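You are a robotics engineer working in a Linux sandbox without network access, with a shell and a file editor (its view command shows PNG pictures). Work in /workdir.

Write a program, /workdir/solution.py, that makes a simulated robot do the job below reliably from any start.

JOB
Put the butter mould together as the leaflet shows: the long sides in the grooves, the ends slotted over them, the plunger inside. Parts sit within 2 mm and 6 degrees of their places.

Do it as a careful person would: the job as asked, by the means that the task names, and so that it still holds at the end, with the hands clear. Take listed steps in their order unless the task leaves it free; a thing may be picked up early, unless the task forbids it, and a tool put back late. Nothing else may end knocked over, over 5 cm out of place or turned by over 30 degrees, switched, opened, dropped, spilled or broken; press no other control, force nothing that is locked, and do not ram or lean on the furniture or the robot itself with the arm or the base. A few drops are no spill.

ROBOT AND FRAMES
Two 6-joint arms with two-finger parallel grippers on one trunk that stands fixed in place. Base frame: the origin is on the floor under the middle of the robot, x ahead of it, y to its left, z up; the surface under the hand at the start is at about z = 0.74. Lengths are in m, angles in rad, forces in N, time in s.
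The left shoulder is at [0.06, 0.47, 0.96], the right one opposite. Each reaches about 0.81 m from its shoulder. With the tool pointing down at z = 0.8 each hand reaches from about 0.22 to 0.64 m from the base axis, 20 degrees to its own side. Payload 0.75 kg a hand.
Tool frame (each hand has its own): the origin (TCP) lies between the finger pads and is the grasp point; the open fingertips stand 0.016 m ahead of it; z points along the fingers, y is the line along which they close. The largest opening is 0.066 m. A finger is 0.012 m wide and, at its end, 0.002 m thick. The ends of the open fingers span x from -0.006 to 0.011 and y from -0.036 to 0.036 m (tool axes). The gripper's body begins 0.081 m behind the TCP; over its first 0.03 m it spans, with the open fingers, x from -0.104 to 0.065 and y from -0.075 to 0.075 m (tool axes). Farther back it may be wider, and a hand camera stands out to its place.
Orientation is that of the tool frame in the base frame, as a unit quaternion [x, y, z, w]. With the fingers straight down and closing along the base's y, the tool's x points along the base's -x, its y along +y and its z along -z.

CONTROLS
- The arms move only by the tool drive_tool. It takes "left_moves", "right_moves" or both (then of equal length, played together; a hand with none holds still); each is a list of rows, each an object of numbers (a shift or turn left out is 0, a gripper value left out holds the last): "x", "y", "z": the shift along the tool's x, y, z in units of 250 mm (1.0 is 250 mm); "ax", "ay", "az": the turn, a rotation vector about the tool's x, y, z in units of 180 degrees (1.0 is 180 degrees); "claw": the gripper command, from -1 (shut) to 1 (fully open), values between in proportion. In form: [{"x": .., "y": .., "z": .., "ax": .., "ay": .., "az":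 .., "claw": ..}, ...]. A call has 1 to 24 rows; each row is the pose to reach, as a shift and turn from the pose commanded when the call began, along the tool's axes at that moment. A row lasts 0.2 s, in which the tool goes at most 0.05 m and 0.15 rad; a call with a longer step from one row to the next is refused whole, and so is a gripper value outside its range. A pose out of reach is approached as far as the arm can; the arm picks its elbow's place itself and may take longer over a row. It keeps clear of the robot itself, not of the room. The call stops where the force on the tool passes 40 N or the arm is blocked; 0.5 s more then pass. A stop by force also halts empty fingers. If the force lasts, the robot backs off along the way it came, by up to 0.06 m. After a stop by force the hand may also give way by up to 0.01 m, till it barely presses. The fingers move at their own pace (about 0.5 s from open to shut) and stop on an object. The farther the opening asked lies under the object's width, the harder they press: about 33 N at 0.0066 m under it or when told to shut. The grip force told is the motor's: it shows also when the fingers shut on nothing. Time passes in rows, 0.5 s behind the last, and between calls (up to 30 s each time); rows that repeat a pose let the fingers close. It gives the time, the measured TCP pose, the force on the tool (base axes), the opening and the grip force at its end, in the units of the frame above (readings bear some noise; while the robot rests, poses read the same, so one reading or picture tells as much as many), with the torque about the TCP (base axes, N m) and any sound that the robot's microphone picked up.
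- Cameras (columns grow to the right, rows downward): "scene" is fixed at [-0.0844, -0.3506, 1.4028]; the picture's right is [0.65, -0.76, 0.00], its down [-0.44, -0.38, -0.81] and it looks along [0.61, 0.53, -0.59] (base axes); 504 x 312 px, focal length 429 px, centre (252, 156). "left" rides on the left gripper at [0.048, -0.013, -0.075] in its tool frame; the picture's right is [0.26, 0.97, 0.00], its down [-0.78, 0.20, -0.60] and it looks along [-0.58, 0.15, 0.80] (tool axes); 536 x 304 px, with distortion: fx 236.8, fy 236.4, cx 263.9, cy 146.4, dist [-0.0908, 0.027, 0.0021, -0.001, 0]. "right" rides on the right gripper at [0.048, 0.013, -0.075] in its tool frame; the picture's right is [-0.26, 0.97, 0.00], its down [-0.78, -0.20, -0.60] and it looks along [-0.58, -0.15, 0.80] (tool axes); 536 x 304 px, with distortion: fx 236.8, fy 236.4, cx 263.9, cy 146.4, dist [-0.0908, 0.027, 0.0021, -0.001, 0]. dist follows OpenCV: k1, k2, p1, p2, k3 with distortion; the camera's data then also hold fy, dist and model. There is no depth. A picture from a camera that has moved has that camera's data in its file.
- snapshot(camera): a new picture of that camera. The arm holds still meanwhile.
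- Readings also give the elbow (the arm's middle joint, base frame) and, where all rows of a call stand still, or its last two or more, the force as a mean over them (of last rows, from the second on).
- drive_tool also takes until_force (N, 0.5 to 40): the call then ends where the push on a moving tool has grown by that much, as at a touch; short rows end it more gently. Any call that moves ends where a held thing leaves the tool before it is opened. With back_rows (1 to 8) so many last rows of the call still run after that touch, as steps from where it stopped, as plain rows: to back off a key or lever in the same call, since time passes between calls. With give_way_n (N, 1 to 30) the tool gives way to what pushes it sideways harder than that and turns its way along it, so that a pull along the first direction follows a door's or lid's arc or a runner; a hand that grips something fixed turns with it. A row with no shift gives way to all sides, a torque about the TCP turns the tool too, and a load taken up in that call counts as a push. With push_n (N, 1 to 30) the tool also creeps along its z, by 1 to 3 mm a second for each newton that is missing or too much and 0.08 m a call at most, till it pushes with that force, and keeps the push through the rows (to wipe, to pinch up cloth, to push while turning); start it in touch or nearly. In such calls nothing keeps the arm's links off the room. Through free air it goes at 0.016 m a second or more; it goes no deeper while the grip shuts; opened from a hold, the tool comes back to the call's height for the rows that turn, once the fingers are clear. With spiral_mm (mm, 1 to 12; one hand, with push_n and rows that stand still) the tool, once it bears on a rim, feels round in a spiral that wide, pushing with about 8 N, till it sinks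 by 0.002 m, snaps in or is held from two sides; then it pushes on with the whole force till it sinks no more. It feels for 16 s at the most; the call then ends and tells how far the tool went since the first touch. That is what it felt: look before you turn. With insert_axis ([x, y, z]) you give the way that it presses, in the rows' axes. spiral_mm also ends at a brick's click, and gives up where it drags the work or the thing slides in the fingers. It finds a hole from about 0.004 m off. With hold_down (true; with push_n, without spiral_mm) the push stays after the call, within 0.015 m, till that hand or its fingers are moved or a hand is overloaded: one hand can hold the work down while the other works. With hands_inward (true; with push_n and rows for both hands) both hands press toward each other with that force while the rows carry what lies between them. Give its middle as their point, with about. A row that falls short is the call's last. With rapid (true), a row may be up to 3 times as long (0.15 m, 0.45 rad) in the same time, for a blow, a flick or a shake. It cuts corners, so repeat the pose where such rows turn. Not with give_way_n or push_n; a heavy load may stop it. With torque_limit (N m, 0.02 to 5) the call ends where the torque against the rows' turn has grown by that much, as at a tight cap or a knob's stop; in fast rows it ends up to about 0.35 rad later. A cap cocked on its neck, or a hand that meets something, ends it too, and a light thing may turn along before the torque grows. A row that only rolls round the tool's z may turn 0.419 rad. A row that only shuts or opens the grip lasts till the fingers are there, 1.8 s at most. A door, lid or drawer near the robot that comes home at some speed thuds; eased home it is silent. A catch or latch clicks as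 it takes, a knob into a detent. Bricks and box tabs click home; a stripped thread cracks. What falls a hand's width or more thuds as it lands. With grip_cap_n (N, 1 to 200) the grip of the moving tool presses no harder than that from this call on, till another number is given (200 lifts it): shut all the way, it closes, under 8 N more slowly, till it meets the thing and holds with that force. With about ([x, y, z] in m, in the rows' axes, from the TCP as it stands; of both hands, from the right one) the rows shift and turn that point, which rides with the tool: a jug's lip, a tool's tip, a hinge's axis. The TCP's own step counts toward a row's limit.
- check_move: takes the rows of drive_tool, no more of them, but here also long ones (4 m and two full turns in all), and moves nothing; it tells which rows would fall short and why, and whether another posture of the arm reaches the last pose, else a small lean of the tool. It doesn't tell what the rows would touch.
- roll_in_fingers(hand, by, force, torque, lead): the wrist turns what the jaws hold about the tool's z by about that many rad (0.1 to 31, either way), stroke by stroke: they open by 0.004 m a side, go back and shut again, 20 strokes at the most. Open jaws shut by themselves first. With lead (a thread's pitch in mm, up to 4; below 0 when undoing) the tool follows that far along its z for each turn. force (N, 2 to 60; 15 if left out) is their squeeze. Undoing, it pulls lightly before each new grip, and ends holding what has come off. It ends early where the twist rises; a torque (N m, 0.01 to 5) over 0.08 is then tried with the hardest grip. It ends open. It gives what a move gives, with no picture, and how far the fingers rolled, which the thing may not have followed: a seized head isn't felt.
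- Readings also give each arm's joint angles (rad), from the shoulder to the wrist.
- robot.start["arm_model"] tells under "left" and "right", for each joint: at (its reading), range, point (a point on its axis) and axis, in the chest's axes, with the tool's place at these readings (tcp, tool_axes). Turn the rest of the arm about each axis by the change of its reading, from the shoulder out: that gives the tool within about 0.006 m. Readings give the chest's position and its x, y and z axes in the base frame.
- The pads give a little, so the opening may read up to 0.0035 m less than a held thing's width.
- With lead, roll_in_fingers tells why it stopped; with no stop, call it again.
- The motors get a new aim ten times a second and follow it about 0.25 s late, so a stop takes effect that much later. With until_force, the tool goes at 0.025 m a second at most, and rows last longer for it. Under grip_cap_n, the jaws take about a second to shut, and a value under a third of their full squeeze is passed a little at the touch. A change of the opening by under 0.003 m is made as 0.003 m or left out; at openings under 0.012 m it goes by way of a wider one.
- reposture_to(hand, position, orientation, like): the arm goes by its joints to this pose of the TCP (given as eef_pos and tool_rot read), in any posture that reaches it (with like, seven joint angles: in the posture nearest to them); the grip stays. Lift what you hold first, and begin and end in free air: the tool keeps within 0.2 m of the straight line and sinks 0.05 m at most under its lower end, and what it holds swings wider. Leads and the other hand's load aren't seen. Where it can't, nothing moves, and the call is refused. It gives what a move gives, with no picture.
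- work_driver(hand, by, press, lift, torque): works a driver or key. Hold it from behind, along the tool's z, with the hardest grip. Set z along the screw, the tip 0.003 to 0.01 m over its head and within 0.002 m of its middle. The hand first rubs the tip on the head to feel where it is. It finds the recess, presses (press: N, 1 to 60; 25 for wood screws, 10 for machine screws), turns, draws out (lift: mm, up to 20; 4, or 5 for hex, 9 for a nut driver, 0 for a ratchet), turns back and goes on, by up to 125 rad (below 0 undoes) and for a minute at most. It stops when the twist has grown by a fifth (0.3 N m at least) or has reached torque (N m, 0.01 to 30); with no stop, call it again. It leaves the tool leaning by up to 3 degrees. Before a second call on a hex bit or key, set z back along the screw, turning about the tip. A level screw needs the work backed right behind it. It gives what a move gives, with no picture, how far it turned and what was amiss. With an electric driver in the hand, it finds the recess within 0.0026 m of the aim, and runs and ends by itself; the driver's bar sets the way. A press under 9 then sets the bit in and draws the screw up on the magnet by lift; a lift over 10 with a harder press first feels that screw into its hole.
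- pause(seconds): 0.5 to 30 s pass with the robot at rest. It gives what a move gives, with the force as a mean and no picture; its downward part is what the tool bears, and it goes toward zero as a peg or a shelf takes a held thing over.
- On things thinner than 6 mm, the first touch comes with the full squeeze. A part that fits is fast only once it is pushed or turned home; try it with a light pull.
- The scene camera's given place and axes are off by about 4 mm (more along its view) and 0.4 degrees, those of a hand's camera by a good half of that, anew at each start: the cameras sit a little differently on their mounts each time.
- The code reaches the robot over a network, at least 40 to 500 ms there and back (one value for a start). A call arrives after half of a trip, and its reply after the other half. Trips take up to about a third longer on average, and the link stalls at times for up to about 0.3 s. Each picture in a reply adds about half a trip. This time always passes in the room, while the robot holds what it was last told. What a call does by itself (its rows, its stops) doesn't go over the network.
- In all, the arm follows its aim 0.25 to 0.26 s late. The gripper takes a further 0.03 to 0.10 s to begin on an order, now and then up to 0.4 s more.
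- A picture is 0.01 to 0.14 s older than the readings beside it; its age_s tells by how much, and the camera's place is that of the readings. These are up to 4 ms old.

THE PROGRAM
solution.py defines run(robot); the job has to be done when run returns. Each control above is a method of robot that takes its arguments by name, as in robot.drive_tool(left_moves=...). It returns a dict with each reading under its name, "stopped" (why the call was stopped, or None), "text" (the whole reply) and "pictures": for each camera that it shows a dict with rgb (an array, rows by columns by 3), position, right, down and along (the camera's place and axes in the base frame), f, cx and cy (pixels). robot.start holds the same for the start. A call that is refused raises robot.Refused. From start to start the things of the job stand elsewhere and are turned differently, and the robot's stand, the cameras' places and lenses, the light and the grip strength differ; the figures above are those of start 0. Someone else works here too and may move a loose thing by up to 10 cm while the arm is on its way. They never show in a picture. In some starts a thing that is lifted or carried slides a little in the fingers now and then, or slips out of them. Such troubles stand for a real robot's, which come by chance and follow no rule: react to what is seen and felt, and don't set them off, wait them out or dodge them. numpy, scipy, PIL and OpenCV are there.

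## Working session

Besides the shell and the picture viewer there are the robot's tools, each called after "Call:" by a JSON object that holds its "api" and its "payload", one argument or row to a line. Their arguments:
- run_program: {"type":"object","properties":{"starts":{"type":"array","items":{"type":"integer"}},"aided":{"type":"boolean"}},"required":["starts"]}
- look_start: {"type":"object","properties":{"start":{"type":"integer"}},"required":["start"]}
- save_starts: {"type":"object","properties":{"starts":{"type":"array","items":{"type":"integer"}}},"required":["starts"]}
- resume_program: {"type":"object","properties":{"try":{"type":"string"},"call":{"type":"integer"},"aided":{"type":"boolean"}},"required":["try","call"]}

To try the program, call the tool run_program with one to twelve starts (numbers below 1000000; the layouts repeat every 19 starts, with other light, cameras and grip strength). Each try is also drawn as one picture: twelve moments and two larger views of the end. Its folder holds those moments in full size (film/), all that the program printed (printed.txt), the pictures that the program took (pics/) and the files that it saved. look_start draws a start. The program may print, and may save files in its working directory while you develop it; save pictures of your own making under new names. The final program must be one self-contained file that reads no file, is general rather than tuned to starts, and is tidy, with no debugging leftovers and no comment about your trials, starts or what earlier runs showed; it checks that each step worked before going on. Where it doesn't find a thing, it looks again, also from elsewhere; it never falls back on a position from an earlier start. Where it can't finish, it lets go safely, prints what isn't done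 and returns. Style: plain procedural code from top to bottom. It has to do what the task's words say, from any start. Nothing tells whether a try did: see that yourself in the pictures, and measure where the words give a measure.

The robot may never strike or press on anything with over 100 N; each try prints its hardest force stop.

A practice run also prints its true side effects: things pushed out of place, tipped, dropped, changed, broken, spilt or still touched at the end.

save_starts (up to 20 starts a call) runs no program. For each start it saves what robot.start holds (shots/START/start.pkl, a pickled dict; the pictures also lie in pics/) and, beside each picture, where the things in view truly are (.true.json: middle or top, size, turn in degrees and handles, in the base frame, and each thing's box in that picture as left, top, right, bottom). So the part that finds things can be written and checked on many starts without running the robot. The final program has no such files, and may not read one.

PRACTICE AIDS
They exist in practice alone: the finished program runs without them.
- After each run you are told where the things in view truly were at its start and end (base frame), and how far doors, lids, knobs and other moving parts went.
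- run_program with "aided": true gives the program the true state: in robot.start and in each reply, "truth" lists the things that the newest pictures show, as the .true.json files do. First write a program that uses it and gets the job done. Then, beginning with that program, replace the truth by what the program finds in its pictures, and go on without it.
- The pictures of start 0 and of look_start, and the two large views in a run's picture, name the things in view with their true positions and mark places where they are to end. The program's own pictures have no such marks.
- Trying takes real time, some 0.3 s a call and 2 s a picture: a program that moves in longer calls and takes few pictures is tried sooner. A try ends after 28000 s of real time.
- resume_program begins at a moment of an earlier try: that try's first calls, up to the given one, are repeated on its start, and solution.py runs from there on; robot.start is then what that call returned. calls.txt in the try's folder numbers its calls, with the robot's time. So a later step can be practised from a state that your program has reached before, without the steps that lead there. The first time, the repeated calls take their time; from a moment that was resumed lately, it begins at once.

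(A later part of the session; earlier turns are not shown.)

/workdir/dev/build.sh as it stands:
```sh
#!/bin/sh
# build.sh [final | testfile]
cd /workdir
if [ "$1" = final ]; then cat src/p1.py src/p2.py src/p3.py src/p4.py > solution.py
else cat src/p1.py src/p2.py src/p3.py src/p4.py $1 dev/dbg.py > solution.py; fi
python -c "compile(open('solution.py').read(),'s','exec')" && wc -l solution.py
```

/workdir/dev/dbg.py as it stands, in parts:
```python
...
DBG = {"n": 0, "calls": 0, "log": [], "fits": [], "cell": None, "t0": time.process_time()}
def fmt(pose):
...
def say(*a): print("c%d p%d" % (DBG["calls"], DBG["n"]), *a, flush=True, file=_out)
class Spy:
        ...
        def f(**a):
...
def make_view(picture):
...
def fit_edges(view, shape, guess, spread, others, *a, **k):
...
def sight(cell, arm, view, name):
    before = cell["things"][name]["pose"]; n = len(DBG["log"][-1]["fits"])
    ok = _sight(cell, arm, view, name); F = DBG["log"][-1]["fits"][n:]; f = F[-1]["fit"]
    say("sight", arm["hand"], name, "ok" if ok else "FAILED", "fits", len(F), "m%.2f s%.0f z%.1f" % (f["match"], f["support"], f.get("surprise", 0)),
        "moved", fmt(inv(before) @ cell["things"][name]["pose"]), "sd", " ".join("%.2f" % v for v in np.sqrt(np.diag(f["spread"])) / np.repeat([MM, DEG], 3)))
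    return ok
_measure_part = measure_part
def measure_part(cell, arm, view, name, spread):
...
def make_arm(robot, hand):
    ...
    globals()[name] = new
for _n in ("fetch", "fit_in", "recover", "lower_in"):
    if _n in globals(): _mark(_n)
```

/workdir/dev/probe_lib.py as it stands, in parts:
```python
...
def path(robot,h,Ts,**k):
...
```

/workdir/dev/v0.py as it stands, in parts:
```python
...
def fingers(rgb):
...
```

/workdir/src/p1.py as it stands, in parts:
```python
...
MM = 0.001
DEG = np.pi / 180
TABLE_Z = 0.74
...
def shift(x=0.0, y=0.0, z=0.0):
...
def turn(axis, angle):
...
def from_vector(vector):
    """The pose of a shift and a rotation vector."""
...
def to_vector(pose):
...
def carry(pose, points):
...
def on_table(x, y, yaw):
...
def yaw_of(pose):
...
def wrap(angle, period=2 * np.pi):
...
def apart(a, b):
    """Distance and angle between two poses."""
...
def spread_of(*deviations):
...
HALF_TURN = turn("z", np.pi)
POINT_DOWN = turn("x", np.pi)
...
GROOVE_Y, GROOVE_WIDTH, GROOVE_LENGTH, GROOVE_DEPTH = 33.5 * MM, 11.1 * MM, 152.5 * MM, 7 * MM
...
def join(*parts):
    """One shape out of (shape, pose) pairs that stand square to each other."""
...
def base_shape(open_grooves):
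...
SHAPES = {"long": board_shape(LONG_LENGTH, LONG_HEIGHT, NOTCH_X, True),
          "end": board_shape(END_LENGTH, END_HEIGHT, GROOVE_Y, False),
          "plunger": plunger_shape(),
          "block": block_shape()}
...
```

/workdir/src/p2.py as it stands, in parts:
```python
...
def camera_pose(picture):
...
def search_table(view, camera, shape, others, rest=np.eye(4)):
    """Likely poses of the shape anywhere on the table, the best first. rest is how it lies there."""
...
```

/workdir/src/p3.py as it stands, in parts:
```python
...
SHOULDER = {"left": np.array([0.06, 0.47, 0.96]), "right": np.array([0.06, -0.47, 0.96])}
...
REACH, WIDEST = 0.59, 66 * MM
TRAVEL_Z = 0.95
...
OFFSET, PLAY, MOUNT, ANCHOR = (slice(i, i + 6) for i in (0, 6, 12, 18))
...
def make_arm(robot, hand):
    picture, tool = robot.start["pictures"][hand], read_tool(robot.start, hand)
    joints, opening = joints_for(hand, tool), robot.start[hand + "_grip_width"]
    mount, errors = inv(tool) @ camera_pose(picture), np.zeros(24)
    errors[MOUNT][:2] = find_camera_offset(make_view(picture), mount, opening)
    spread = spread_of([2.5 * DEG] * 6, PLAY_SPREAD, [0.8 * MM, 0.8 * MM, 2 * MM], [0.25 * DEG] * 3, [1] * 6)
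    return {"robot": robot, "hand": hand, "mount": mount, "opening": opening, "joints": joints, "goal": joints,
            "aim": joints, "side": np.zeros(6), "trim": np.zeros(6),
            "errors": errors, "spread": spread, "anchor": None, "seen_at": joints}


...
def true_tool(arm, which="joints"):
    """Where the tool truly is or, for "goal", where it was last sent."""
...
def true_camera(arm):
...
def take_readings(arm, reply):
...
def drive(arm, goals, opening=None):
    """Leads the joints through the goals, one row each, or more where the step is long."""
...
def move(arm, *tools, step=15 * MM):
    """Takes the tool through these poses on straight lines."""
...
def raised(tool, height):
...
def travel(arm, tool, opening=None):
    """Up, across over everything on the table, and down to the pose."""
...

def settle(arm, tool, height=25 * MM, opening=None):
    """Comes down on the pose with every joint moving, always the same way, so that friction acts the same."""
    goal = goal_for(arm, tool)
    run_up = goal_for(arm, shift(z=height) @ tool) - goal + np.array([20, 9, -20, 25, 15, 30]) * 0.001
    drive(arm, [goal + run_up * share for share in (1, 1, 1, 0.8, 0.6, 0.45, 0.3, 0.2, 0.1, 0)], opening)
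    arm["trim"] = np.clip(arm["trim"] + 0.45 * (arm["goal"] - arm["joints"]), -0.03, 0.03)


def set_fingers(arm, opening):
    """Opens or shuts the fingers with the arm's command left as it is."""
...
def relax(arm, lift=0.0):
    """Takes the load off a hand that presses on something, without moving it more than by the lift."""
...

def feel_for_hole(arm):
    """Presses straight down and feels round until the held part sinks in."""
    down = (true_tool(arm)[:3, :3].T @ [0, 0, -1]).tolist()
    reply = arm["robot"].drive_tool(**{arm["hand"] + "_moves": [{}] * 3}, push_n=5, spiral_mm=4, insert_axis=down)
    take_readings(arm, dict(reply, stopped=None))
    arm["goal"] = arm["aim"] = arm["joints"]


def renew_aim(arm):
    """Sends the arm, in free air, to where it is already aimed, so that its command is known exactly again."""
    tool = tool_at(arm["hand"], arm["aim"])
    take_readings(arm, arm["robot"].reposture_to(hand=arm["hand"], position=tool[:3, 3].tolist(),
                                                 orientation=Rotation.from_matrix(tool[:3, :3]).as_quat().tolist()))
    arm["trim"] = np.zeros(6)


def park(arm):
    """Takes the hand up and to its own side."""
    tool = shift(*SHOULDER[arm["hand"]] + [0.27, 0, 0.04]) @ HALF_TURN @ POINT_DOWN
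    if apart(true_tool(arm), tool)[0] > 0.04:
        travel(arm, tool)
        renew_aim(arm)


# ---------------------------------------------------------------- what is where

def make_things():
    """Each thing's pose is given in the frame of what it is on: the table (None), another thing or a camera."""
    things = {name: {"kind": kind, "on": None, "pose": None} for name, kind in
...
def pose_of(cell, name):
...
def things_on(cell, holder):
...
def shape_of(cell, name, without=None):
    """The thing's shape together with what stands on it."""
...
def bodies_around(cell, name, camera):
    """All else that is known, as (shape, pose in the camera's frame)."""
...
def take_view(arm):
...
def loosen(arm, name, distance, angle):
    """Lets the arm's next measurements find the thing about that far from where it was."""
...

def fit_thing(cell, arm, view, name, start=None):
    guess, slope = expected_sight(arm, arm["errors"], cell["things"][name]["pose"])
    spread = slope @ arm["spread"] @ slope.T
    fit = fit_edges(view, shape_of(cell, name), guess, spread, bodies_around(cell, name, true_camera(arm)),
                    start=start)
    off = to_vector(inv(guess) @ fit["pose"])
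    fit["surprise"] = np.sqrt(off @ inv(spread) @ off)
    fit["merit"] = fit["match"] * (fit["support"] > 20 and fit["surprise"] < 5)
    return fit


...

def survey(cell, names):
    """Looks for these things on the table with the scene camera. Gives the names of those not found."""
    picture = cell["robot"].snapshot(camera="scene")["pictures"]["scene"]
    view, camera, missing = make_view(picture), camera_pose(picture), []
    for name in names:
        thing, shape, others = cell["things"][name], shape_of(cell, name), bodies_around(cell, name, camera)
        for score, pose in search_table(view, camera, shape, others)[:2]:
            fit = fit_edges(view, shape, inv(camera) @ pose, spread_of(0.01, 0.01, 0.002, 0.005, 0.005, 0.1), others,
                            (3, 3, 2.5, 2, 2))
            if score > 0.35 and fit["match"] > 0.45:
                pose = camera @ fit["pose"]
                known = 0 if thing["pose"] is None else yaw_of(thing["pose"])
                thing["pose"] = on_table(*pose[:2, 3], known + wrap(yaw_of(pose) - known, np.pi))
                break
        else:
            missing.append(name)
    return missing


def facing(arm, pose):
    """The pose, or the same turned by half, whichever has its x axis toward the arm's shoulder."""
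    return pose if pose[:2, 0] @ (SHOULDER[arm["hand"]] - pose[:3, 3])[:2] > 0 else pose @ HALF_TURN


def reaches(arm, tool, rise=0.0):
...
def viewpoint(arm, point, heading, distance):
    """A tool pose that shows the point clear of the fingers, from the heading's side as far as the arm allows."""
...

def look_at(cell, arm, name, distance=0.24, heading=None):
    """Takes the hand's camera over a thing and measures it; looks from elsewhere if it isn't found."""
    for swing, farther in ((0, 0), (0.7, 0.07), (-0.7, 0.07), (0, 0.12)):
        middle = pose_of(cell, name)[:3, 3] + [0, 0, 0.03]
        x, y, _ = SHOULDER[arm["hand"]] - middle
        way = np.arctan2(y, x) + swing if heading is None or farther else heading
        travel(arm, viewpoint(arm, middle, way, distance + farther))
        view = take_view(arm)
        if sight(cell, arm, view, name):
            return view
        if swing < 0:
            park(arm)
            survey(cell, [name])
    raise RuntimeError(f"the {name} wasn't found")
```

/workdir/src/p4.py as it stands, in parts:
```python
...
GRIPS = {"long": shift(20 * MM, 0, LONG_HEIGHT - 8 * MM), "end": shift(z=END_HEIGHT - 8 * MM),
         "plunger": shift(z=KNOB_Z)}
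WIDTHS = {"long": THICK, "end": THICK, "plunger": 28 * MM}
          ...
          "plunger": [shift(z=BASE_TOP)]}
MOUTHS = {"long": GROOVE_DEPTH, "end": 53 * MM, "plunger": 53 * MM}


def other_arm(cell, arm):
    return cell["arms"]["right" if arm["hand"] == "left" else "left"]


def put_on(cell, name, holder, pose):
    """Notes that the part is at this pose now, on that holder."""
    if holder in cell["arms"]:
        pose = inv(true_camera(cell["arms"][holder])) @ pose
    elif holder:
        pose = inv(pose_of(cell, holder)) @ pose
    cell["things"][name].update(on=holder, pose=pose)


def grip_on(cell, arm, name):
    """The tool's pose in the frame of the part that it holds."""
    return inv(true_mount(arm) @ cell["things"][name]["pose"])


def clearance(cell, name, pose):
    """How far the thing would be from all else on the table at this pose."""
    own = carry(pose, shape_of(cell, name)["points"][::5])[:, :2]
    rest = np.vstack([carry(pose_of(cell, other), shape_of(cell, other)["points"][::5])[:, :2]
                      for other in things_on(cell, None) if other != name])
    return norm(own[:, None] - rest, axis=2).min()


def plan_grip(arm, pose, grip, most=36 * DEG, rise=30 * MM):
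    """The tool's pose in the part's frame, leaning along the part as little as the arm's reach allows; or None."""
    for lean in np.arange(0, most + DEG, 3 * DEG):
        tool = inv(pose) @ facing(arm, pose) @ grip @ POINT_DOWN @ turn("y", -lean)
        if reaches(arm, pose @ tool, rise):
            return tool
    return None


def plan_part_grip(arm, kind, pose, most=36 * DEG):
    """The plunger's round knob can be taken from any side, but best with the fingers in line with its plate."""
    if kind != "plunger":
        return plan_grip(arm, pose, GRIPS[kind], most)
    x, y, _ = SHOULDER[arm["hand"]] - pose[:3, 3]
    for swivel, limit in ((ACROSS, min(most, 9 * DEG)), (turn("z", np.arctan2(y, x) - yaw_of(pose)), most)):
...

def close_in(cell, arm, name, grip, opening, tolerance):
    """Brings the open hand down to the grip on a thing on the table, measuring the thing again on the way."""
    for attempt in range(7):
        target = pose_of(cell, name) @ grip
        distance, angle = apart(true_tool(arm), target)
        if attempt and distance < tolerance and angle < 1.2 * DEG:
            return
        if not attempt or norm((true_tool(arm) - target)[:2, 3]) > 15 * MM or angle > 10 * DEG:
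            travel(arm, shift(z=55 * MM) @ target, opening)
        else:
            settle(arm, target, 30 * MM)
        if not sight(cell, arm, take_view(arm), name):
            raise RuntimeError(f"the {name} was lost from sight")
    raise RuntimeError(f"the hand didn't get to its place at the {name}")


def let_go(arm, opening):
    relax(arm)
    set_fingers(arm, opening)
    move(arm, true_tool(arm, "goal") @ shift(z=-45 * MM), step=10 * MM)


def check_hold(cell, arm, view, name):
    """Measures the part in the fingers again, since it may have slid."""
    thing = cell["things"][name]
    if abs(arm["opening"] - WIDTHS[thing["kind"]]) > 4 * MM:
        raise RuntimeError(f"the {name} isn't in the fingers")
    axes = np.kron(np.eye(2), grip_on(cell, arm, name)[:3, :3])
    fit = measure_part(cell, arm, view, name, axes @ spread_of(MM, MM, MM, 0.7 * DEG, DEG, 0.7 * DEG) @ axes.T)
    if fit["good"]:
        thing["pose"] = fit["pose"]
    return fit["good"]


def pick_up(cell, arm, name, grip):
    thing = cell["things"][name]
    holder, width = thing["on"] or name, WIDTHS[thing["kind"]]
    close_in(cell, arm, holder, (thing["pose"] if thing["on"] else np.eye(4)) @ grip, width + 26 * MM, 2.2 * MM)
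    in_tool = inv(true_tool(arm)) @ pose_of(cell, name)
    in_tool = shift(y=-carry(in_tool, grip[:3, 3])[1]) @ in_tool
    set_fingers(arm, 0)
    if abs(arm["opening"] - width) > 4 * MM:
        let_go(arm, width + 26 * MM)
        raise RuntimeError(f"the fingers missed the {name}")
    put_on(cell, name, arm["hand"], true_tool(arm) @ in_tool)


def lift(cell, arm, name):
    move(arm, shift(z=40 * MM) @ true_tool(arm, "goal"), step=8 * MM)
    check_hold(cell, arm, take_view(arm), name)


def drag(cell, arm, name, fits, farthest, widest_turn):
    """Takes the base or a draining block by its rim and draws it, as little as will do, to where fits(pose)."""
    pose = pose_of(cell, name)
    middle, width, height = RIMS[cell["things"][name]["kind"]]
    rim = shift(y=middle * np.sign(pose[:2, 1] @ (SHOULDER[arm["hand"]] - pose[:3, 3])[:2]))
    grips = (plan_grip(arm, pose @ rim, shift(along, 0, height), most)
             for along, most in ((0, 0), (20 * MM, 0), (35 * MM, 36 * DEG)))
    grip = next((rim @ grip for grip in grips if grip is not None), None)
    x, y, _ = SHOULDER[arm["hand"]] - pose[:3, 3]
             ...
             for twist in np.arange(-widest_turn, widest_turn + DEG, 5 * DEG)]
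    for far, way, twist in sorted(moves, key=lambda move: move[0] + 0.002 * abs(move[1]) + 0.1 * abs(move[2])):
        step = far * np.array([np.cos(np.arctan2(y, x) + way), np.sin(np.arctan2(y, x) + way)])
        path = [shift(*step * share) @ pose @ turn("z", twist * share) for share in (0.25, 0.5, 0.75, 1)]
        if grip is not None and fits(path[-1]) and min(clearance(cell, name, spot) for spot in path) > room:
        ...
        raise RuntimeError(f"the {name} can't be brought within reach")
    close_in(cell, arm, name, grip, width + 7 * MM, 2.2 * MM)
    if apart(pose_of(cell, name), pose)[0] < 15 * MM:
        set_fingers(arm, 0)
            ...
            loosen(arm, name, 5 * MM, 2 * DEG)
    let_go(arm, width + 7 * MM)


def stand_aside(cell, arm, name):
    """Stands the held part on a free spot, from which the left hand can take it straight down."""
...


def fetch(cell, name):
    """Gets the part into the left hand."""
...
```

```bash
cd /workdir
python - <<'EOF'
s=open('/workdir/src/p3.py').read()
s=s.replace('''"aim": joints, "side": np.zeros(6), "trim": np.zeros(6),''','''"aim": joints, "side": np.zeros(6), "trim": np.zeros(6), "miss": np.zeros(6),''')
s=s.replace('''    drive(arm, [goal + run_up * share for share in (1, 1, 1, 0.8, 0.6, 0.45, 0.3, 0.2, 0.1, 0)], opening)
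    arm["trim"] = np.clip(arm["trim"] + 0.45 * (arm["goal"] - arm["joints"]), -0.03, 0.03)
''','''    arm["trim"] = np.clip(arm["trim"] + 0.35 * arm["miss"], -0.03, 0.03)
    drive(arm, [goal + run_up * share for share in (1, 1, 1, 0.8, 0.6, 0.45, 0.3, 0.2, 0.1, 0, 0, 0, 0)])
    arm["miss"] = goal - arm["joints"]
''').replace("def settle(arm, tool, height=25 * MM, opening=None):","def settle(arm, tool, height=25 * MM):")
a=s.index("def feel_for_hole"); b=s.index("def renew_aim")
s=s[:a]+s[b:]
s=s.replace('''    arm["trim"] = np.zeros(6)


def park''','''    arm["trim"] = arm["miss"] = np.zeros(6)


def park''')
a=s.index("def park"); b=s.index("# ---------------------------------------------------------------- what is where")
s=s[:a]+'''def park(arm):
    """Takes the hand up and back to its own side, out of the scene camera's way."""
    shoulder = SHOULDER[arm["hand"]]
    camera_outside = arm["robot"].start["pictures"]["scene"]["position"][1] / shoulder[1] > 1
    swing = -80 * DEG * np.sign(shoulder[1]) * camera_outside
    tool = shift(*shoulder) @ turn("z", swing) @ shift(0.27, 0, 0.04) @ HALF_TURN @ POINT_DOWN
    if apart(true_tool(arm), tool)[0] > 0.04:
        travel(arm, tool)
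        renew_aim(arm)


'''+s[b:]
s=s.replace('''def fit_thing(cell''','''def centre_fingers(arm, point):
    """A Kalman update of the camera's mount from a point, in the camera's frame, midway between the fingers."""
    def aside(errors):
        return carry(arm["mount"] @ from_vector(errors[MOUNT]), point)[1]

    slope = np.array([aside(arm["errors"] + nudge) - aside(arm["errors"]) for nudge in 1e-6 * np.eye(24)]) / 1e-6
    gain = arm["spread"] @ slope / (slope @ arm["spread"] @ slope + (0.2 * MM) ** 2)
    gain[ANCHOR] = 0
    arm["errors"] = arm["errors"] - gain * aside(arm["errors"])
    rest = np.eye(24) - np.outer(gain, slope)
    arm["spread"] = rest @ arm["spread"] @ rest.T + np.outer(gain, gain) * (0.2 * MM) ** 2


def fit_thing(cell''')
a=s.index("def survey"); b=s.index("def facing")
s=s[:a]+'''def search_view(cell, view, camera, name, least_match):
    """Looks for a thing anywhere on the table in this view. Tells whether it was found."""
    thing, shape, others = cell["things"][name], shape_of(cell, name), bodies_around(cell, name, camera)
    for score, pose in search_table(view, camera, shape, others)[:2]:
        reach = max(3, 4 * MM * view["focal"] / norm(pose[:3, 3] - camera[:3, 3]))
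        fit = fit_edges(view, shape, inv(camera) @ pose, spread_of(0.01, 0.01, 0.003, 0.02, 0.02, 0.1), others,
                        (reach, reach, 3, 2.5, 2))
        if score > 0.35 and fit["match"] > least_match:
            pose = camera @ fit["pose"]
            known = 0 if thing["pose"] is None else yaw_of(thing["pose"])
            thing["pose"] = on_table(*pose[:2, 3], known + wrap(yaw_of(pose) - known, np.pi))
            return True
    return False


def survey(cell, names):
    """Looks for these things with the scene camera."""
    for arm in cell["arms"].values():
        park(arm)
    picture = cell["robot"].snapshot(camera="scene")["pictures"]["scene"]
    view = make_view(picture)
    for name in names:
        search_view(cell, view, camera_pose(picture), name, 0.55)


'''+s[b:]
a=s.index("def look_at")
s=s[:a]+'''def other_arm(cell, arm):
    return cell["arms"]["right" if arm["hand"] == "left" else "left"]


def view_from_above(cell, arm, point, distance, swing=0.0):
    """Takes a picture of the point, from the shoulder's side or so far round from there."""
    x, y, _ = SHOULDER[arm["hand"]] - point
    park(other_arm(cell, arm))
    travel(arm, viewpoint(arm, point, np.arctan2(y, x) + swing, distance))
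    return take_view(arm)


def sweep(cell, name):
    """Looks for a thing all over the table with the hands' cameras."""
    for hand, x, y in (("left", 0.5, 0.15), ("left", 0.52, 0.55), ("right", 0.55, -0.15), ("left", 0.36, 0.3),
                       ("right", 0.38, -0.05), ("left", 0.6, 0.35)):
        arm = cell["arms"][hand]
        view = view_from_above(cell, arm, np.array([x, y, TABLE_Z]), 0.36)
        if search_view(cell, view, true_camera(arm), name, 0.75):
            return
    raise RuntimeError(f"the {name} wasn't found")


def look_at(cell, arm, name):
    """Measures a thing with the hand's camera. Looks again if it has moved, and from elsewhere if it isn't there."""
    for swing, distance in ((0, 0.24), (0.7, 0.3), (-0.7, 0.3), (0, 0.24)):
        expected = pose_of(cell, name)[:3, 3]
        view = view_from_above(cell, arm, expected + [0, 0, 0.03], distance, swing)
        if sight(cell, arm, view, name) and norm(pose_of(cell, name)[:3, 3] - expected) < 20 * MM:
            return
    cell["things"][name]["lost"] = True
    raise RuntimeError(f"the {name} isn't where it was")


def locate(cell, name):
    """Makes sure that the thing's place is known well enough to go and look at it."""
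    thing = cell["things"][name]
    if thing["pose"] is None or thing.pop("lost", False):
        sweep(cell, name)
'''
open('/workdir/src/p3.py','w').write(s)

s=open('/workdir/src/p4.py').read()
a=s.index("def other_arm"); b=s.index("def put_on")
s=s[:a]+s[b:]
a=s.index("def close_in"); b=s.index("def let_go")
s=s[:a]+'''def close_in(cell, arm, name, grip, opening, sideways=2 * MM):
    """Brings the open hand down to the grip on a thing on the table, measuring the thing again on the way."""
    planned = pose_of(cell, name)
    travel(arm, shift(z=55 * MM) @ planned @ grip, opening)
    for attempt in range(12):
        if not sight(cell, arm, take_view(arm), name) or apart(pose_of(cell, name), planned)[0] > 12 * MM:
            raise RuntimeError(f"the {name} has moved")
        target = pose_of(cell, name) @ grip
        off = to_vector(inv(target) @ true_tool(arm))
        if norm(off[:3]) < (2 + 0.1 * attempt) * MM and abs(off[1]) < sideways and norm(off[3:]) < 1.2 * DEG:
            return
        settle(arm, target, 30 * MM)
    raise RuntimeError(f"the hand didn't get to its place at the {name}")


'''+s[b:]
a=s.index("def check_hold"); b=s.index("def pick_up")
s=s[:a]+'''def holds(cell, arm, name):
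    return abs(arm["opening"] - WIDTHS[cell["things"][name]["kind"]]) < 4 * MM


def check_hold(cell, arm, view, name, least=1.5 * MM):
    """Measures the part in the fingers again, and takes that up if it has slid by more than the least."""
    thing = cell["things"][name]
    if not holds(cell, arm, name):
        raise RuntimeError(f"the {name} isn't in the fingers")
    axes = np.kron(np.eye(2), grip_on(cell, arm, name)[:3, :3])
    fit = measure_part(cell, arm, view, name, axes @ spread_of(MM, MM, MM, 0.7 * DEG, DEG, 0.7 * DEG) @ axes.T)
    points = SHAPES[thing["kind"]]["points"]
    if fit["good"] and norm(carry(fit["pose"], points) - carry(thing["pose"], points), axis=1).max() > least:
        thing["pose"] = fit["pose"]
    return fit["good"]


'''+s[b:]
s=s.replace(", width + 26 * MM, 2.2 * MM)",", width + 26 * MM)").replace("width + 7 * MM, 2.2 * MM)","width + 7 * MM)")
s=s.replace('''    if abs(arm["opening"] - width) > 4 * MM:
        let_go(arm, width + 26 * MM)
        raise''','''    if not holds(cell, arm, name):
        raise''')
a=s.index("def lift"); b=s.index("def drag")
s=s[:a]+'''def lift(cell, arm, name):
    """Lifts the part clear and measures how it sits in the fingers."""
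    thing = cell["things"][name]
    move(arm, shift(z=40 * MM) @ true_tool(arm, "goal"), step=8 * MM)
    if check_hold(cell, arm, take_view(arm), name, 0) and thing["kind"] != "plunger":
        centre_fingers(arm, carry(thing["pose"], grip_on(cell, arm, name)[:3, 3] * [1, 0, 1]))


'''+s[b:]
a=s.index("    if apart(pose_of(cell, name), pose)[0] < 15 * MM:"); b=s.index("def stand_aside")
s=s[:a]+'''    set_fingers(arm, 0)
    if abs(arm["opening"] - width) > 4 * MM:
        raise RuntimeError(f"the fingers missed the {name}")
    held = inv(true_tool(arm)) @ pose_of(cell, name)
    move(arm, path[-1] @ inv(pose) @ true_tool(arm, "goal"), step=8 * MM)
    pose = true_tool(arm) @ held
    cell["things"][name]["pose"] = on_table(*pose[:2, 3], yaw_of(pose))
    loosen(arm, name, 5 * MM, 2 * DEG)
    let_go(arm, width + 7 * MM)


'''+s[b:]
a=s.index("def fetch")
s=s[:a]+'''def take(cell, name):
    """Picks the part up with a hand that reaches it; if none does, draws its draining block nearer."""
    thing, arm = cell["things"][name], cell["arms"]["left"]
    kind, holder = thing["kind"], thing["on"] or name
    locate(cell, holder)
    pose = pose_of(cell, name)
    if plan_part_grip(arm, kind, shift(y=-10 * MM) @ pose, 18 * DEG) is None and pose[1, 3] < 0.05:
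        arm = cell["arms"]["right"]
    look_at(cell, arm, holder)
    grip = plan_part_grip(arm, kind, pose_of(cell, name))
    if grip is not None:
        pick_up(cell, arm, name, grip)
        lift(cell, arm, name)
    elif holder != name:
        drag(cell, arm, holder, lambda spot: plan_part_grip(arm, kind, spot @ thing["pose"], 30 * DEG) is not None,
             40 * MM, 20 * DEG)


def fetch(cell, name):
    """Gets the part into the left hand, with the fingers nearly straight down on it."""
    thing = cell["things"][name]
    for _ in range(8):
        arm = cell["arms"].get(thing["on"])
        if arm is None:
            take(cell, name)
        elif arm["hand"] == "left" and grip_on(cell, arm, name)[2, 2] < -np.cos(22 * DEG):
            return
        else:
            stand_aside(cell, arm, name)
    raise RuntimeError(f"the {name} is out of reach")


# ---------------------------------------------------------------- putting the mould together

def base_in_reach(arm, pose, spare=0.0):
    """Whether the arm reaches all the places straight down, with the base at this pose."""
    away = pose[:3, 3] - SHOULDER[arm["hand"]]
    pose = shift(*spare * away[:2] / norm(away[:2])) @ pose
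    return all(reaches(arm, facing(arm, pose @ place) @ GRIPS[kind] @ POINT_DOWN, MOUTHS[kind] + 35 * MM)
               for kind in PLACES for place in PLACES[kind])


def bring_base(cell):
    """Draws the base nearer if the left hand can't work all over it."""
    left = cell["arms"]["left"]
    locate(cell, "base")
    for _ in range(4):
        look_at(cell, left, "base")
        if base_in_reach(left, pose_of(cell, "base"), 4 * MM):
            return
        drag(cell, left, "base", lambda pose: base_in_reach(left, pose, 20 * MM), 0.25, 0)
    raise RuntimeError("the base is out of reach")


def misplacement(place, pose):
    """The shift and turn of a part from its place; both ways round are alike."""
    pose = inv(place) @ pose
    return to_vector(pose if pose[0, 0] > 0 else pose @ HALF_TURN)


def fitted(cell, kind):
    return [name for name in things_on(cell, "base") if cell["things"][name]["kind"] == kind]


def held_off_place(cell, name, place):
    return misplacement(pose_of(cell, "base") @ place, pose_of(cell, name))


def measure_work(cell, arm, name):
    """Measures the base and the held part in one picture."""
    view, expected = take_view(arm), pose_of(cell, "base")
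    if not sight(cell, arm, view, "base") or apart(pose_of(cell, "base"), expected)[0] > 15 * MM:
        raise RuntimeError("the base has moved")
    check_hold(cell, arm, view, name)


def mouth_of(cell, name, place):
    """The place, moved to suit the parts already on the base, and turned the way the left hand gets at it."""
    def middle(kind):
        return np.mean([cell["things"][part]["pose"][:2, 3] for part in fitted(cell, kind)], axis=0)

    kind, base = cell["things"][name]["kind"], pose_of(cell, "base")
    if kind != "long":
        place = shift(middle("long" if kind == "end" else "end")[0], middle("long")[1]) @ place
    tool = base @ place @ grip_on(cell, cell["arms"]["left"], name)
    return place if tool[:2, 0] @ (SHOULDER["left"] - tool[:3, 3])[:2] > 0 else place @ HALF_TURN


def tool_over(cell, name, mouth, height):
    """Where the left tool has to be for its part to stand so high over the mouth."""
    rise = shift(z=MOUTHS[cell["things"][name]["kind"]] + height)
    return pose_of(cell, "base") @ mouth @ rise @ grip_on(cell, cell["arms"]["left"], name)


def line_up(cell, name, mouth):
    """Brings the held part to rest just over its mouth, again and again till it is well in line."""
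    arm, allowed = cell["arms"]["left"], ALLOWED[cell["things"][name]["kind"]]
    for count in range(12):
        settle(arm, tool_over(cell, name, mouth, 2.5 * MM))
        limit = allowed * (1 + 0.12 * count)
        if count == 0 or (abs(held_off_place(cell, name, mouth))[[0, 1, 5]] < 1.4 * limit).all():
            measure_work(cell, arm, name)
            say("HOVER", count, held_off_place(cell, name, mouth) / np.repeat([MM, DEG], 3))
            if (abs(held_off_place(cell, name, mouth))[[0, 1, 5]] < limit).all():
                return


def lower_in(cell, name, mouth):
    """Lowers the held part in short steps till it is held up. Gives how high over its place it is then."""
    arm = cell["arms"]["left"]
    height = aim = held_off_place(cell, name, mouth)[2]
    while height - aim < 3.5 * MM and aim > -3 * MM:
        move(arm, shift(z=-4 * MM) @ true_tool(arm, "goal"), step=2.1 * MM)
        height, aim = held_off_place(cell, name, mouth)[2], aim - 4 * MM
        say("DOWN %.1f" % (aim / MM), held_off_place(cell, name, mouth) / np.repeat([MM, DEG], 3))
    return height


def fit_in(cell, name, place):
    """Puts the part that the left hand holds into its place."""
    arm, kind, mouth = cell["arms"]["left"], cell["things"][name]["kind"], mouth_of(cell, name, place)
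    park(cell["arms"]["right"])
    for back, height, go in ((60 * MM, 70 * MM, travel), (50 * MM, 20 * MM, settle)):
        tool = tool_over(cell, name, mouth, height)
        go(arm, shift(*back * tool[:2, 0]) @ tool)
        measure_work(cell, arm, name)
    for attempt in range(8):
        if not reaches(arm, tool_over(cell, name, mouth, 25 * MM)):
            stand_aside(cell, arm, name)
            raise RuntimeError(f"the place of the {name} is out of reach")
        line_up(cell, name, mouth)
        height = lower_in(cell, name, mouth)
        say("SEAT", name, attempt, "%.1f" % (height / MM))
        loosen(arm, "base", 2 * MM, 0.5 * DEG)
        if height < 4 * MM:
            put_on(cell, name, "base", pose_of(cell, "base") @ place @ shift(*held_off_place(cell, name, place)[:2]))
            let_go(arm, WIDTHS[kind] + 24 * MM)
            return
        move(arm, shift(z=MOUTHS[kind] + 20 * MM - height) @ true_tool(arm, "goal"), step=5 * MM)
        measure_work(cell, arm, name)
    raise RuntimeError(f"the {name} didn't go in")


def place_of(cell, name):
    thing = cell["things"][name]
    return min(PLACES[thing["kind"]], key=lambda place: norm(place[:2, 3] - thing["pose"][:2, 3]))


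def inspect(cell):
    """Measures the parts against the base from two sides. Gives how far the middle of each is off its place."""
    arm, names = cell["arms"]["left"], things_on(cell, "base")
    found = {name: [] for name in names}
    for swing in (-45 * DEG, 45 * DEG):
        view = view_from_above(cell, arm, pose_of(cell, "base")[:3, 3] + [0, 0, 0.04], 0.19, swing)
        if not sight(cell, arm, view, "base"):
            raise RuntimeError("the base has moved")
        base = inv(true_camera(arm)) @ pose_of(cell, "base")
        parts = [(SHAPES[cell["things"][name]["kind"]], base @ cell["things"][name]["pose"]) for name in names]
        base = fit_edges(view, base_shape([]), base, spread_of(MM, MM, 0.1 * MM, 0.05 * DEG, 0.05 * DEG, DEG), parts,
                         (4, 4, 3, 2.5))["pose"]
        for name in names:
            fit = measure_part(cell, arm, view, name, spread_of(1.5 * MM, 1.5 * MM, 0.3 * MM, 0.3 * DEG, 0.2 * DEG, DEG))
            off = misplacement(base @ place_of(cell, name), fit["pose"])
            found[name].append((off, inv(fit["spread"]), fit["match"]))
            say("VIEW", name, "%.2f" % fit["match"], off / np.repeat([MM, DEG], 3))
    offs = {}
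    for name, fits in found.items():
        off = np.linalg.solve(sum(weight for _, weight, _ in fits), sum(weight @ off for off, weight, _ in fits))
        cell["things"][name]["pose"] = place_of(cell, name) @ shift(*off[:2])
        offs[name] = off
        say("INSPECT", name, off / np.repeat([MM, DEG], 3), fmt(cell["things"][name]["pose"]))
    return offs


def empty_places(cell):
    """The places still to be filled, in the leaflet's order."""
    return [(kind, place) for kind in PLACES for place in PLACES[kind]
            if not any(place_of(cell, name) is place for name in fitted(cell, kind))]


def next_part(cell, kind):
    """Of the loose parts of this kind, one that is off its draining block already, else the nearer one."""
    names = [name for name, thing in cell["things"].items() if thing["kind"] == kind and thing["on"] != "base"]
    for name in names:
        if cell["things"][name]["on"] != kind + " rack":
            return name
    locate(cell, kind + " rack")
    return min(names, key=lambda name: min(norm(pose_of(cell, name)[:3, 3] - point) for point in SHOULDER.values()))


def assemble(cell):
    if not things_on(cell, "left"):
        bring_base(cell)
    while empty_places(cell):
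        kind, place = empty_places(cell)[0]
        name = next_part(cell, kind)
        fetch(cell, name)
        fit_in(cell, name, place)
        inspect(cell)


def recover(cell):
    """Notes what the hands have lost, frees the empty ones, and lifts both clear."""
    reply = cell["robot"].pause(seconds=1)
    for arm in cell["arms"].values():
        take_readings(arm, reply)
        for name in things_on(cell, arm["hand"]):
            if not holds(cell, arm, name):
                cell["things"][name].update(on=None, pose=None)
                raise SystemError("dropped " + name)
        if not things_on(cell, arm["hand"]):
            set_fingers(arm, min(arm["opening"] + 8 * MM, WIDEST))
        relax(arm)
        move(arm, raised(true_tool(arm), TRAVEL_Z))
        renew_aim(arm)


def run(robot):
    cell = {"robot": robot, "things": make_things(), "arms": {hand: make_arm(robot, hand) for hand in SHOULDER}}
    survey(cell, ["base", "long rack", "end rack", "plunger"])
    for _ in range(6):
        try:
            assemble(cell)
            break
        except (RuntimeError, robot.Refused) as trouble:
            print(trouble); say("TROUBLE", trouble)
            recover(cell)
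    park(cell["arms"]["left"])
'''
s=s.replace('''MOUTHS = {"long": GROOVE_DEPTH, "end": 53 * MM, "plunger": 53 * MM}
''','''MOUTHS = {"long": GROOVE_DEPTH, "end": 53 * MM, "plunger": 53 * MM}
# How far a part may be out of line before it is lowered: along it, across it, and turned.
ALLOWED = {"long": np.array([0.6 * MM, 0.35 * MM, 0.25 * DEG]), "end": np.array([0.6 * MM, 0.5 * MM, 0.4 * DEG]),
           "plunger": np.array([0.4 * MM, 0.6 * MM, 0.4 * DEG])}
''')
open('/workdir/src/p4.py','w').write(s)

s=open('/workdir/dev/dbg.py').read()
s=s.replace('''"sd", " ".join("%.2f" % v for v in np.sqrt(np.diag(f["spread"])) / np.repeat([MM, DEG], 3)))
    return f
''','''"sd", " ".join("%.2f" % v for v in np.sqrt(np.diag(f["spread"])) / np.repeat([MM, DEG], 3)), truth_error(cell, name))
    return f
NAMES = {"long": "long mould side", "end": "short mould end", "plunger": "butter mould plunger", "base": "butter mould base"}
def truth_error(cell, name):
    kind = cell["things"][name]["kind"]; T = DBG.get("truth") or []
    if isinstance(T, dict): T = T.get("things", [])
    c = carry(pose_of(cell, name), np.array([0, 0, {"long": .03, "end": .0263, "plunger": .043, "base": .011}[kind]]))
    T = [t for t in T if t["name"] == NAMES[kind]]
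    if not T: return ""
    t = min(T, key=lambda t: norm(t["centre"] - c)); return "true-est %s tilt %s" % (np.round((t["centre"] - c) / MM), t.get("tilt"))
''')
s=s.replace('"recover", "lower_in")','"recover", "inspect")')
open('/workdir/dev/dbg.py','w').write(s)
EOF
cat > dev/sum.py <<'EOF'
"sum.py runprefix : one block per try"
import sys,glob,re
for d in sorted(glob.glob('/workdir/runs/%s_start*'%sys.argv[1]),key=lambda d:int(d.split('start')[1])):
    L=open(d+'/dbg.txt').read().splitlines();out=[];last={}
    for l in L:
        w=l.split()
        if w[2]=='SEAT': out.append(w[3][0]+w[-1])
        if w[2] in('TROUBLE','STOP','NOTE'): out.append('<%s %s>'%(w[0],' '.join(w[3:])[:70]))
        if w[2]=='INSPECT': m=re.findall(r'\[(.*?)\]',l); v=[float(x) for x in m[0].split()]; last[' '.join(l.split('INSPECT')[1].split('[')[0].split())]=v
    err=[l for l in open(d+'/printed.txt').read().splitlines() if 'Error' in l]
    print(d.split('/')[-1],L[-1].split()[0],' '.join(out),'|',' '.join('%s(%.1f,%.1f)'%(k[0],v[0],v[1]) for k,v in last.items()),err[-1:] or '')
EOF
dev/build.sh
```

```text
1370 solution.py
```

Call:
{"api": "run_program", "payload": {
  "starts": [0,1,2,3,4,5],
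  "aided": true
}}

```text
start 0: the program ran to its end; ended at 474 s after 284 calls; force stops 0; side effects: bm end1 is still touched; picture: runs/019_start0/film.png
truly, at the start (base frame, m): butter mould base middle [0.474, 0.153, 0.751], turned -119.0 degrees; long mould side middle [0.455, 0.6, 0.778], turned -18.0 degrees; short mould end middle [0.51, -0.124, 0.774], turned 18.0 degrees; long mould side middle [0.438, 0.547, 0.778], turned -18.0 degrees; short mould end middle [0.528, -0.177, 0.774], turned 18.0 degrees; butter mould plunger middle [0.509, 0.345, 0.783], turned 11.0 degrees; draining block middle [0.519, -0.151, 0.75], turned -72.0 degrees; leaflet middle [0.748, 0.189, 0.873], turned -88.0 degrees; enamel burner cap middle [0.64, -0.42, 0.744], turned -90.0 degrees; knurled brass nut middle [0.46, -0.55, 0.746], turned -90.0 degrees; draining block middle [0.446, 0.573, 0.75], turned -108.0 degrees
truly, at the end (base frame, m): butter mould base middle [0.472, 0.155, 0.751], turned -118.0 degrees; long mould side middle [0.5, 0.143, 0.767], turned -138.0 degrees; short mould end middle [0.51, -0.124, 0.774], turned 18.0 degrees; long mould side middle [0.442, 0.17, 0.785], turned -118.0 degrees; short mould end middle [0.328, 0.471, 0.969], turned 180.0 degrees; butter mould plunger middle [0.509, 0.345, 0.783], turned 11.0 degrees; draining block middle [0.446, 0.572, 0.75], turned -108.0 degrees; knurled brass nut middle [0.46, -0.55, 0.746], turned -90.0 degrees; new flame crown middle [0.5, -0.43, 0.747], turned -90.0 degrees; burnt flame crown middle [0.46, -0.64, 0.747], turned -90.0 degrees; pan support middle [0.6, -0.56, 0.759], turned -90.0 degrees; enamel burner cap middle [0.64, -0.42, 0.744], turned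 -90.0 degrees; draining block middle [0.519, -0.151, 0.75], turned -72.0 degrees
the base has moved
the base has moved
the base has moved
the base has moved
the base has moved
the base has moved
cpu 19 s, pictures 74

start 1: the program ran to its end; ended at 527 s after 282 calls; force stops 0; side effects: none; picture: runs/019_start1/film.png
truly, at the start (base frame, m): butter mould base middle [0.553, 0.09, 0.751], turned 127.0 degrees; long mould side middle [0.51, 0.559, 0.778], turned 2.0 degrees; short mould end middle [0.601, -0.206, 0.774], turned -30.0 degrees; long mould side middle [0.512, 0.503, 0.778], turned 2.0 degrees; short mould end middle [0.573, -0.254, 0.774], turned -30.0 degrees; butter mould plunger middle [0.637, 0.357, 0.783], turned 32.0 degrees; draining block middle [0.511, 0.531, 0.75], turned -88.0 degrees; draining block middle [0.587, -0.23, 0.75], turned -120.0 degrees
truly, at the end (base frame, m): butter mould base middle [0.453, 0.167, 0.751], turned 127.0 degrees; long mould side middle [0.426, 0.147, 0.785], turned -53.0 degrees; short mould end middle [0.419, 0.21, 0.789], turned -143.0 degrees; long mould side middle [0.479, 0.187, 0.785], turned -53.0 degrees; short mould end middle [0.485, 0.122, 0.789], turned -143.0 degrees; butter mould plunger middle [0.452, 0.166, 0.805], turned 127.0 degrees; draining block middle [0.511, 0.531, 0.75], turned -88.0 degrees; new flame crown middle [0.55, -0.48, 0.747], turned -90.0 degrees; knurled brass nut middle [0.51, -0.6, 0.746], turned -90.0 degrees; pan support middle [0.65, -0.61, 0.759], turned -90.0 degrees; draining block middle [0.586, -0.232, 0.75], turned -120.0 degrees; enamel burner cap middle [0.69, -0.47, 0.744], turned -90.0 degrees
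the plunger has moved
cpu 15 s, pictures 81

start 2: the program ran to its end; ended at 401 s after 246 calls; force stops 0; side effects: none; picture: runs/019_start2/film.png
truly, at the start (base frame, m): butter mould base middle [0.522, 0.15, 0.751], turned 148.0 degrees; long mould side middle [0.453, 0.587, 0.778], turned -23.0 degrees; short mould end middle [0.446, -0.133, 0.774], turned 9.0 degrees; long mould side middle [0.431, 0.536, 0.778], turned -23.0 degrees; short mould end middle [0.454, -0.189, 0.774], turned 9.0 degrees; butter mould plunger middle [0.568, 0.37, 0.783], turned -179.0 degrees; draining block middle [0.45, -0.161, 0.75], turned -81.0 degrees
truly, at the end (base frame, m): butter mould base middle [0.465, 0.184, 0.751], turned 148.0 degrees; long mould side middle [0.448, 0.155, 0.785], turned -32.0 degrees; short mould end middle [0.418, 0.212, 0.788], turned 58.0 degrees; long mould side middle [0.483, 0.211, 0.785], turned -32.0 degrees; short mould end middle [0.512, 0.154, 0.789], turned 58.0 degrees; butter mould plunger middle [0.466, 0.182, 0.805], turned 148.0 degrees; knurled brass nut middle [0.46, -0.55, 0.746], turned -90.0 degrees; new flame crown middle [0.5, -0.43, 0.747], turned -90.0 degrees; burnt flame crown middle [0.46, -0.64, 0.747], turned -90.0 degrees; pan support middle [0.6, -0.56, 0.759], turned -90.0 degrees; enamel burner cap middle [0.64, -0.42, 0.744], turned -90.0 degrees; draining block middle [0.45, -0.163, 0.75], turned -81.0 degrees
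cpu 16 s, pictures 72

start 3: the program ran to its end; ended at 402 s after 223 calls; force stops 0; side effects: bm end1 is still touched; picture: runs/019_start3/film.png
truly, at the start (base frame, m): butter mould base middle [0.459, 0.114, 0.751], turned 48.0 degrees; long mould side middle [0.496, 0.619, 0.778], turned 18.0 degrees; short mould end middle [0.655, -0.172, 0.774], turned -39.0 degrees; long mould side middle [0.514, 0.566, 0.778], turned 18.0 degrees; short mould end middle [0.62, -0.216, 0.774], turned -39.0 degrees; butter mould plunger middle [0.595, 0.422, 0.783], turned -9.0 degrees; new flame crown middle [0.5, -0.43, 0.747], turned -90.0 degrees; draining block middle [0.638, -0.194, 0.75], turned -129.0 degrees; knurled brass nut middle [0.46, -0.55, 0.746], turned -90.0 degrees; enamel burner cap middle [0.64, -0.42, 0.744], turned -90.0 degrees
truly, at the end (base frame, m): butter mould base middle [0.457, 0.116, 0.751], turned 48.0 degrees; long mould side middle [0.432, 0.137, 0.785], turned -132.0 degrees; short mould end middle [0.654, -0.173, 0.774], turned -39.0 degrees; long mould side middle [0.061, 0.165, 0.953], turned -169.0 degrees; short mould end middle [0.108, 0.206, 0.97], turned 101.0 degrees; butter mould plunger middle [0.595, 0.422, 0.783], turned -9.0 degrees; knurled brass nut middle [0.46, -0.55, 0.746], turned -90.0 degrees; new flame crown middle [0.5, -0.43, 0.747], turned -90.0 degrees; burnt flame crown middle [0.46, -0.64, 0.747], turned -90.0 degrees; pan support middle [0.6, -0.56, 0.759], turned -90.0 degrees; enamel burner cap middle [0.64, -0.42, 0.744], turned -90.0 degrees
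the base has moved
the base has moved
the base has moved
the base has moved
the base has moved
the base has moved
cpu 16 s, pictures 54

start 4: the program ran to its end; ended at 352 s after 183 calls; force stops 0; side effects: bm end1 is still touched; picture: runs/019_start4/film.png
truly, at the start (base frame, m): butter mould base middle [0.506, 0.12, 0.751], turned -179.0 degrees; long mould side middle [0.567, 0.561, 0.778], turned -13.0 degrees; short mould end middle [0.606, -0.138, 0.774], turned -13.0 degrees; long mould side middle [0.555, 0.506, 0.778], turned -13.0 degrees; short mould end middle [0.594, -0.193, 0.774], turned -13.0 degrees; butter mould plunger middle [0.609, 0.353, 0.783], turned -101.0 degrees; draining block middle [0.6, -0.166, 0.75], turned -103.0 degrees; draining block middle [0.561, 0.534, 0.75], turned -103.0 degrees
truly, at the end (base frame, m): butter mould base middle [0.44, 0.127, 0.751], turned -180.0 degrees; long mould side middle [0.439, 0.094, 0.785], turned 0.0 degrees; short mould end middle [0.606, -0.139, 0.774], turned -13.0 degrees; long mould side middle [0.439, 0.16, 0.785], turned 0.0 degrees; short mould end middle [0.332, 0.463, 0.984], turned -1.0 degrees; butter mould plunger middle [0.609, 0.353, 0.783], turned -101.0 degrees; draining block middle [0.561, 0.533, 0.75], turned -102.0 degrees
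the base has moved
the base has moved
the base has moved
the base has moved
the base has moved
the base has moved
cpu 16 s, pictures 47

start 5: the program ran to its end; ended at 447 s after 237 calls; force stops 0; side effects: none; picture: runs/019_start5/film.png
truly, at the start (base frame, m): butter mould base middle [0.536, 0.156, 0.751], turned -108.0 degrees; long mould side middle [0.557, 0.538, 0.778], turned 29.0 degrees; short mould end middle [0.603, -0.221, 0.774], turned -13.0 degrees; long mould side middle [0.584, 0.489, 0.778], turned 29.0 degrees; short mould end middle [0.591, -0.276, 0.774], turned -13.0 degrees; butter mould plunger middle [0.535, 0.386, 0.783], turned 3.0 degrees; draining block middle [0.597, -0.249, 0.75], turned -103.0 degrees; new flame crown middle [0.55, -0.48, 0.747], turned -90.0 degrees; draining block middle [0.571, 0.513, 0.75], turned -61.0 degrees; enamel burner cap middle [0.69, -0.47, 0.744], turned -90.0 degrees; knurled brass nut middle [0.51, -0.6, 0.746], turned -90.0 degrees; pan support middle [0.65, -0.61, 0.759], turned -90.0 degrees
truly, at the end (base frame, m): butter mould base middle [0.504, 0.176, 0.751], turned -108.0 degrees; long mould side middle [0.472, 0.185, 0.785], turned -108.0 degrees; short mould end middle [0.605, -0.221, 0.774], turned -12.0 degrees; long mould side middle [0.535, 0.165, 0.785], turned -108.0 degrees; short mould end middle [0.603, -0.283, 0.775], turned -12.0 degrees; butter mould plunger middle [0.535, 0.386, 0.783], turned 3.0 degrees; new flame crown middle [0.55, -0.48, 0.747], turned -90.0 degrees; knurled brass nut middle [0.51, -0.6, 0.746], turned -90.0 degrees; burnt flame crown middle [0.51, -0.69, 0.747], turned -90.0 degrees; draining block middle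 [0.599, -0.249, 0.75], turned -102.0 degrees; pan support middle [0.65, -0.61, 0.759], turned -90.0 degrees; enamel burner cap middle [0.69, -0.47, 0.744], turned -90.0 degrees
the end rack has moved
the end rack isn't where it was
the end rack wasn't found
the end rack has moved
the end rack isn't where it was
the end rack wasn't found
cpu 25 s, pictures 60
```

```bash
cd /workdir; python dev/sum.py 019; for s in 0 3 4; do echo == $s; grep -n -m1 -B22 TROUBLE runs/019_start$s/dbg.txt | grep -vE "DOWN|HOVER" | cut -d- -f2- | sed 's/ sd [0-9. ]*/ /' | cut -c1-150 | tail -12; done
```

```text
019_start0 c284 l5.3 l-1.5 l0.9 e6.4 e5.3 e29.6 e13.0 <c208 the base has moved> <c220 the base has moved> <c232 the base has moved> <c246 the base has moved> <c260 the base has moved> <c274 the base has moved> | l(-0.3,-0.3) l(0.1,-0.3) 
019_start1 c282 l1.0 l0.6 e-0.5 e1.5 <c218 the plunger has moved> p1.6 | l(0.4,-0.2) l(-0.4,0.3) e(-0.6,-1.3) e(-0.2,-0.4) p(1.7,0.5) 
019_start2 c246 l1.5 l0.1 e0.4 e0.6 p3.4 | l(0.2,-0.7) l(0.5,-0.3) e(-0.5,-1.1) e(-0.7,-0.7) p(1.7,-1.0) 
019_start3 c223 l-0.4 l0.3 e34.7 e14.5 <c163 the base has moved> <c173 the base has moved> <c183 the base has moved> <c193 the base has moved> <c203 the base has moved> <c213 the base has moved> | l(0.5,-0.4) l(-0.2,-0.6) 
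019_start4 c183 <c11 the base has moved> l0.7 l0.3 <c133 the base has moved> <c143 the base has moved> <c153 the base has moved> <c163 the base has moved> <c173 the base has moved> | l(0.1,-0.3) l(0.2,-0.1) 
019_start5 c237 l0.1 l0.7 <c93 the end rack has moved> <c116 the end rack isn't where it was> <c149 the end rack wasn't found> <c170 the end rack has moved> <c193 the end rack isn't where it was> <c226 the end rack wasn't found> | l(-0.7,-0.5) l(-0.8,-0.0) 
== 0
c190 p58 part end 2 ok m0.92 s32 moved [0.5 0.5 -0.7 | -0.81 0.34 -0.20] true-est [ -2.   2. -10.] tilt 4
c192 p59 sight left base ok fits 1 m0.96 s164 z0.7 moved [0.1 -0.1 -0.0 | 0.00 0.00 0.03] 
c192 p59 part end 2 ok m0.93 s33 moved [0.1 -0.0 -0.4 | 0.05 0.18 -0.07] true-est [-2.  2. -9.] tilt 4
c194 p60 sight left base ok fits 1 m0.98 s151 z0.8 moved [0.0 -0.1 -0.0 | -0.00 0.00 0.01] 
c194 p60 part end 2 ok m0.94 s33 moved [0.1 -0.1 -0.3 | -0.02 0.17 -0.06] true-est [-2.  3. -9.] tilt 4
c206 p60 SEAT end 2 3 13.0
c208 p61 sight left base FAILED fits 5 m0.07 s12 z0.4 moved [-0.0 0.0 0.0 | 0.00 -0.00 -0.00] 
210:c208 p61 TROUBLE the base has moved
== 3
c143 p45 SEAT end 2 0 34.7
c145 p46 sight left base ok fits 1 m0.94 s152 z0.6 moved [-0.2 -0.3 -0.0 | 0.00 -0.00 -0.12] 
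c145 p46 part end 2 ok m0.72 s36 moved [0.2 -0.1 -0.1 | -0.08 0.13 0.15] true-est [  3.   4. -10.] tilt 4
c147 p47 sight left base ok fits 1 m0.94 s151 z0.5 moved [-0.2 -0.0 0.0 | 0.00 -0.00 0.03] 
c147 p47 part end 2 ok m0.70 s37 moved [0.1 -0.2 -0.1 | -0.10 0.15 0.12] true-est [  3.   5. -11.] tilt 4
c150 p48 sight left base ok fits 1 m0.98 s157 z0.7 moved [0.0 -0.1 -0.0 | 0.00 -0.00 0.02] 
c150 p48 part end 2 ok m0.71 s38 moved [0.1 -0.1 -0.1 | -0.07 0.15 0.11] true-est [  3.   4. -10.] tilt 4
c161 p48 SEAT end 2 1 14.5
c163 p49 sight left base FAILED fits 5 m0.42 s47 z0.8 moved [0.0 0.0 0.0 | 0.00 0.00 0.00] 
138:c163 p49 TROUBLE the base has moved
== 4
c7 p2 sight left base ok fits 2 m0.99 s332 z1.9 moved [5.0 -5.5 0.0 | 0.00 0.00 1.09] 
c9 p3 sight left base ok fits 1 m0.99 s237 z1.1 moved [1.1 -0.8 0.0 | 0.00 0.00 0.03] 
c11 p4 sight left base FAILED fits 5 m0.00 s0 z0.0 moved [0.0 0.0 0.0 | 0.00 -0.00 0.00] 
4:c11 p4 TROUBLE the base has moved
```

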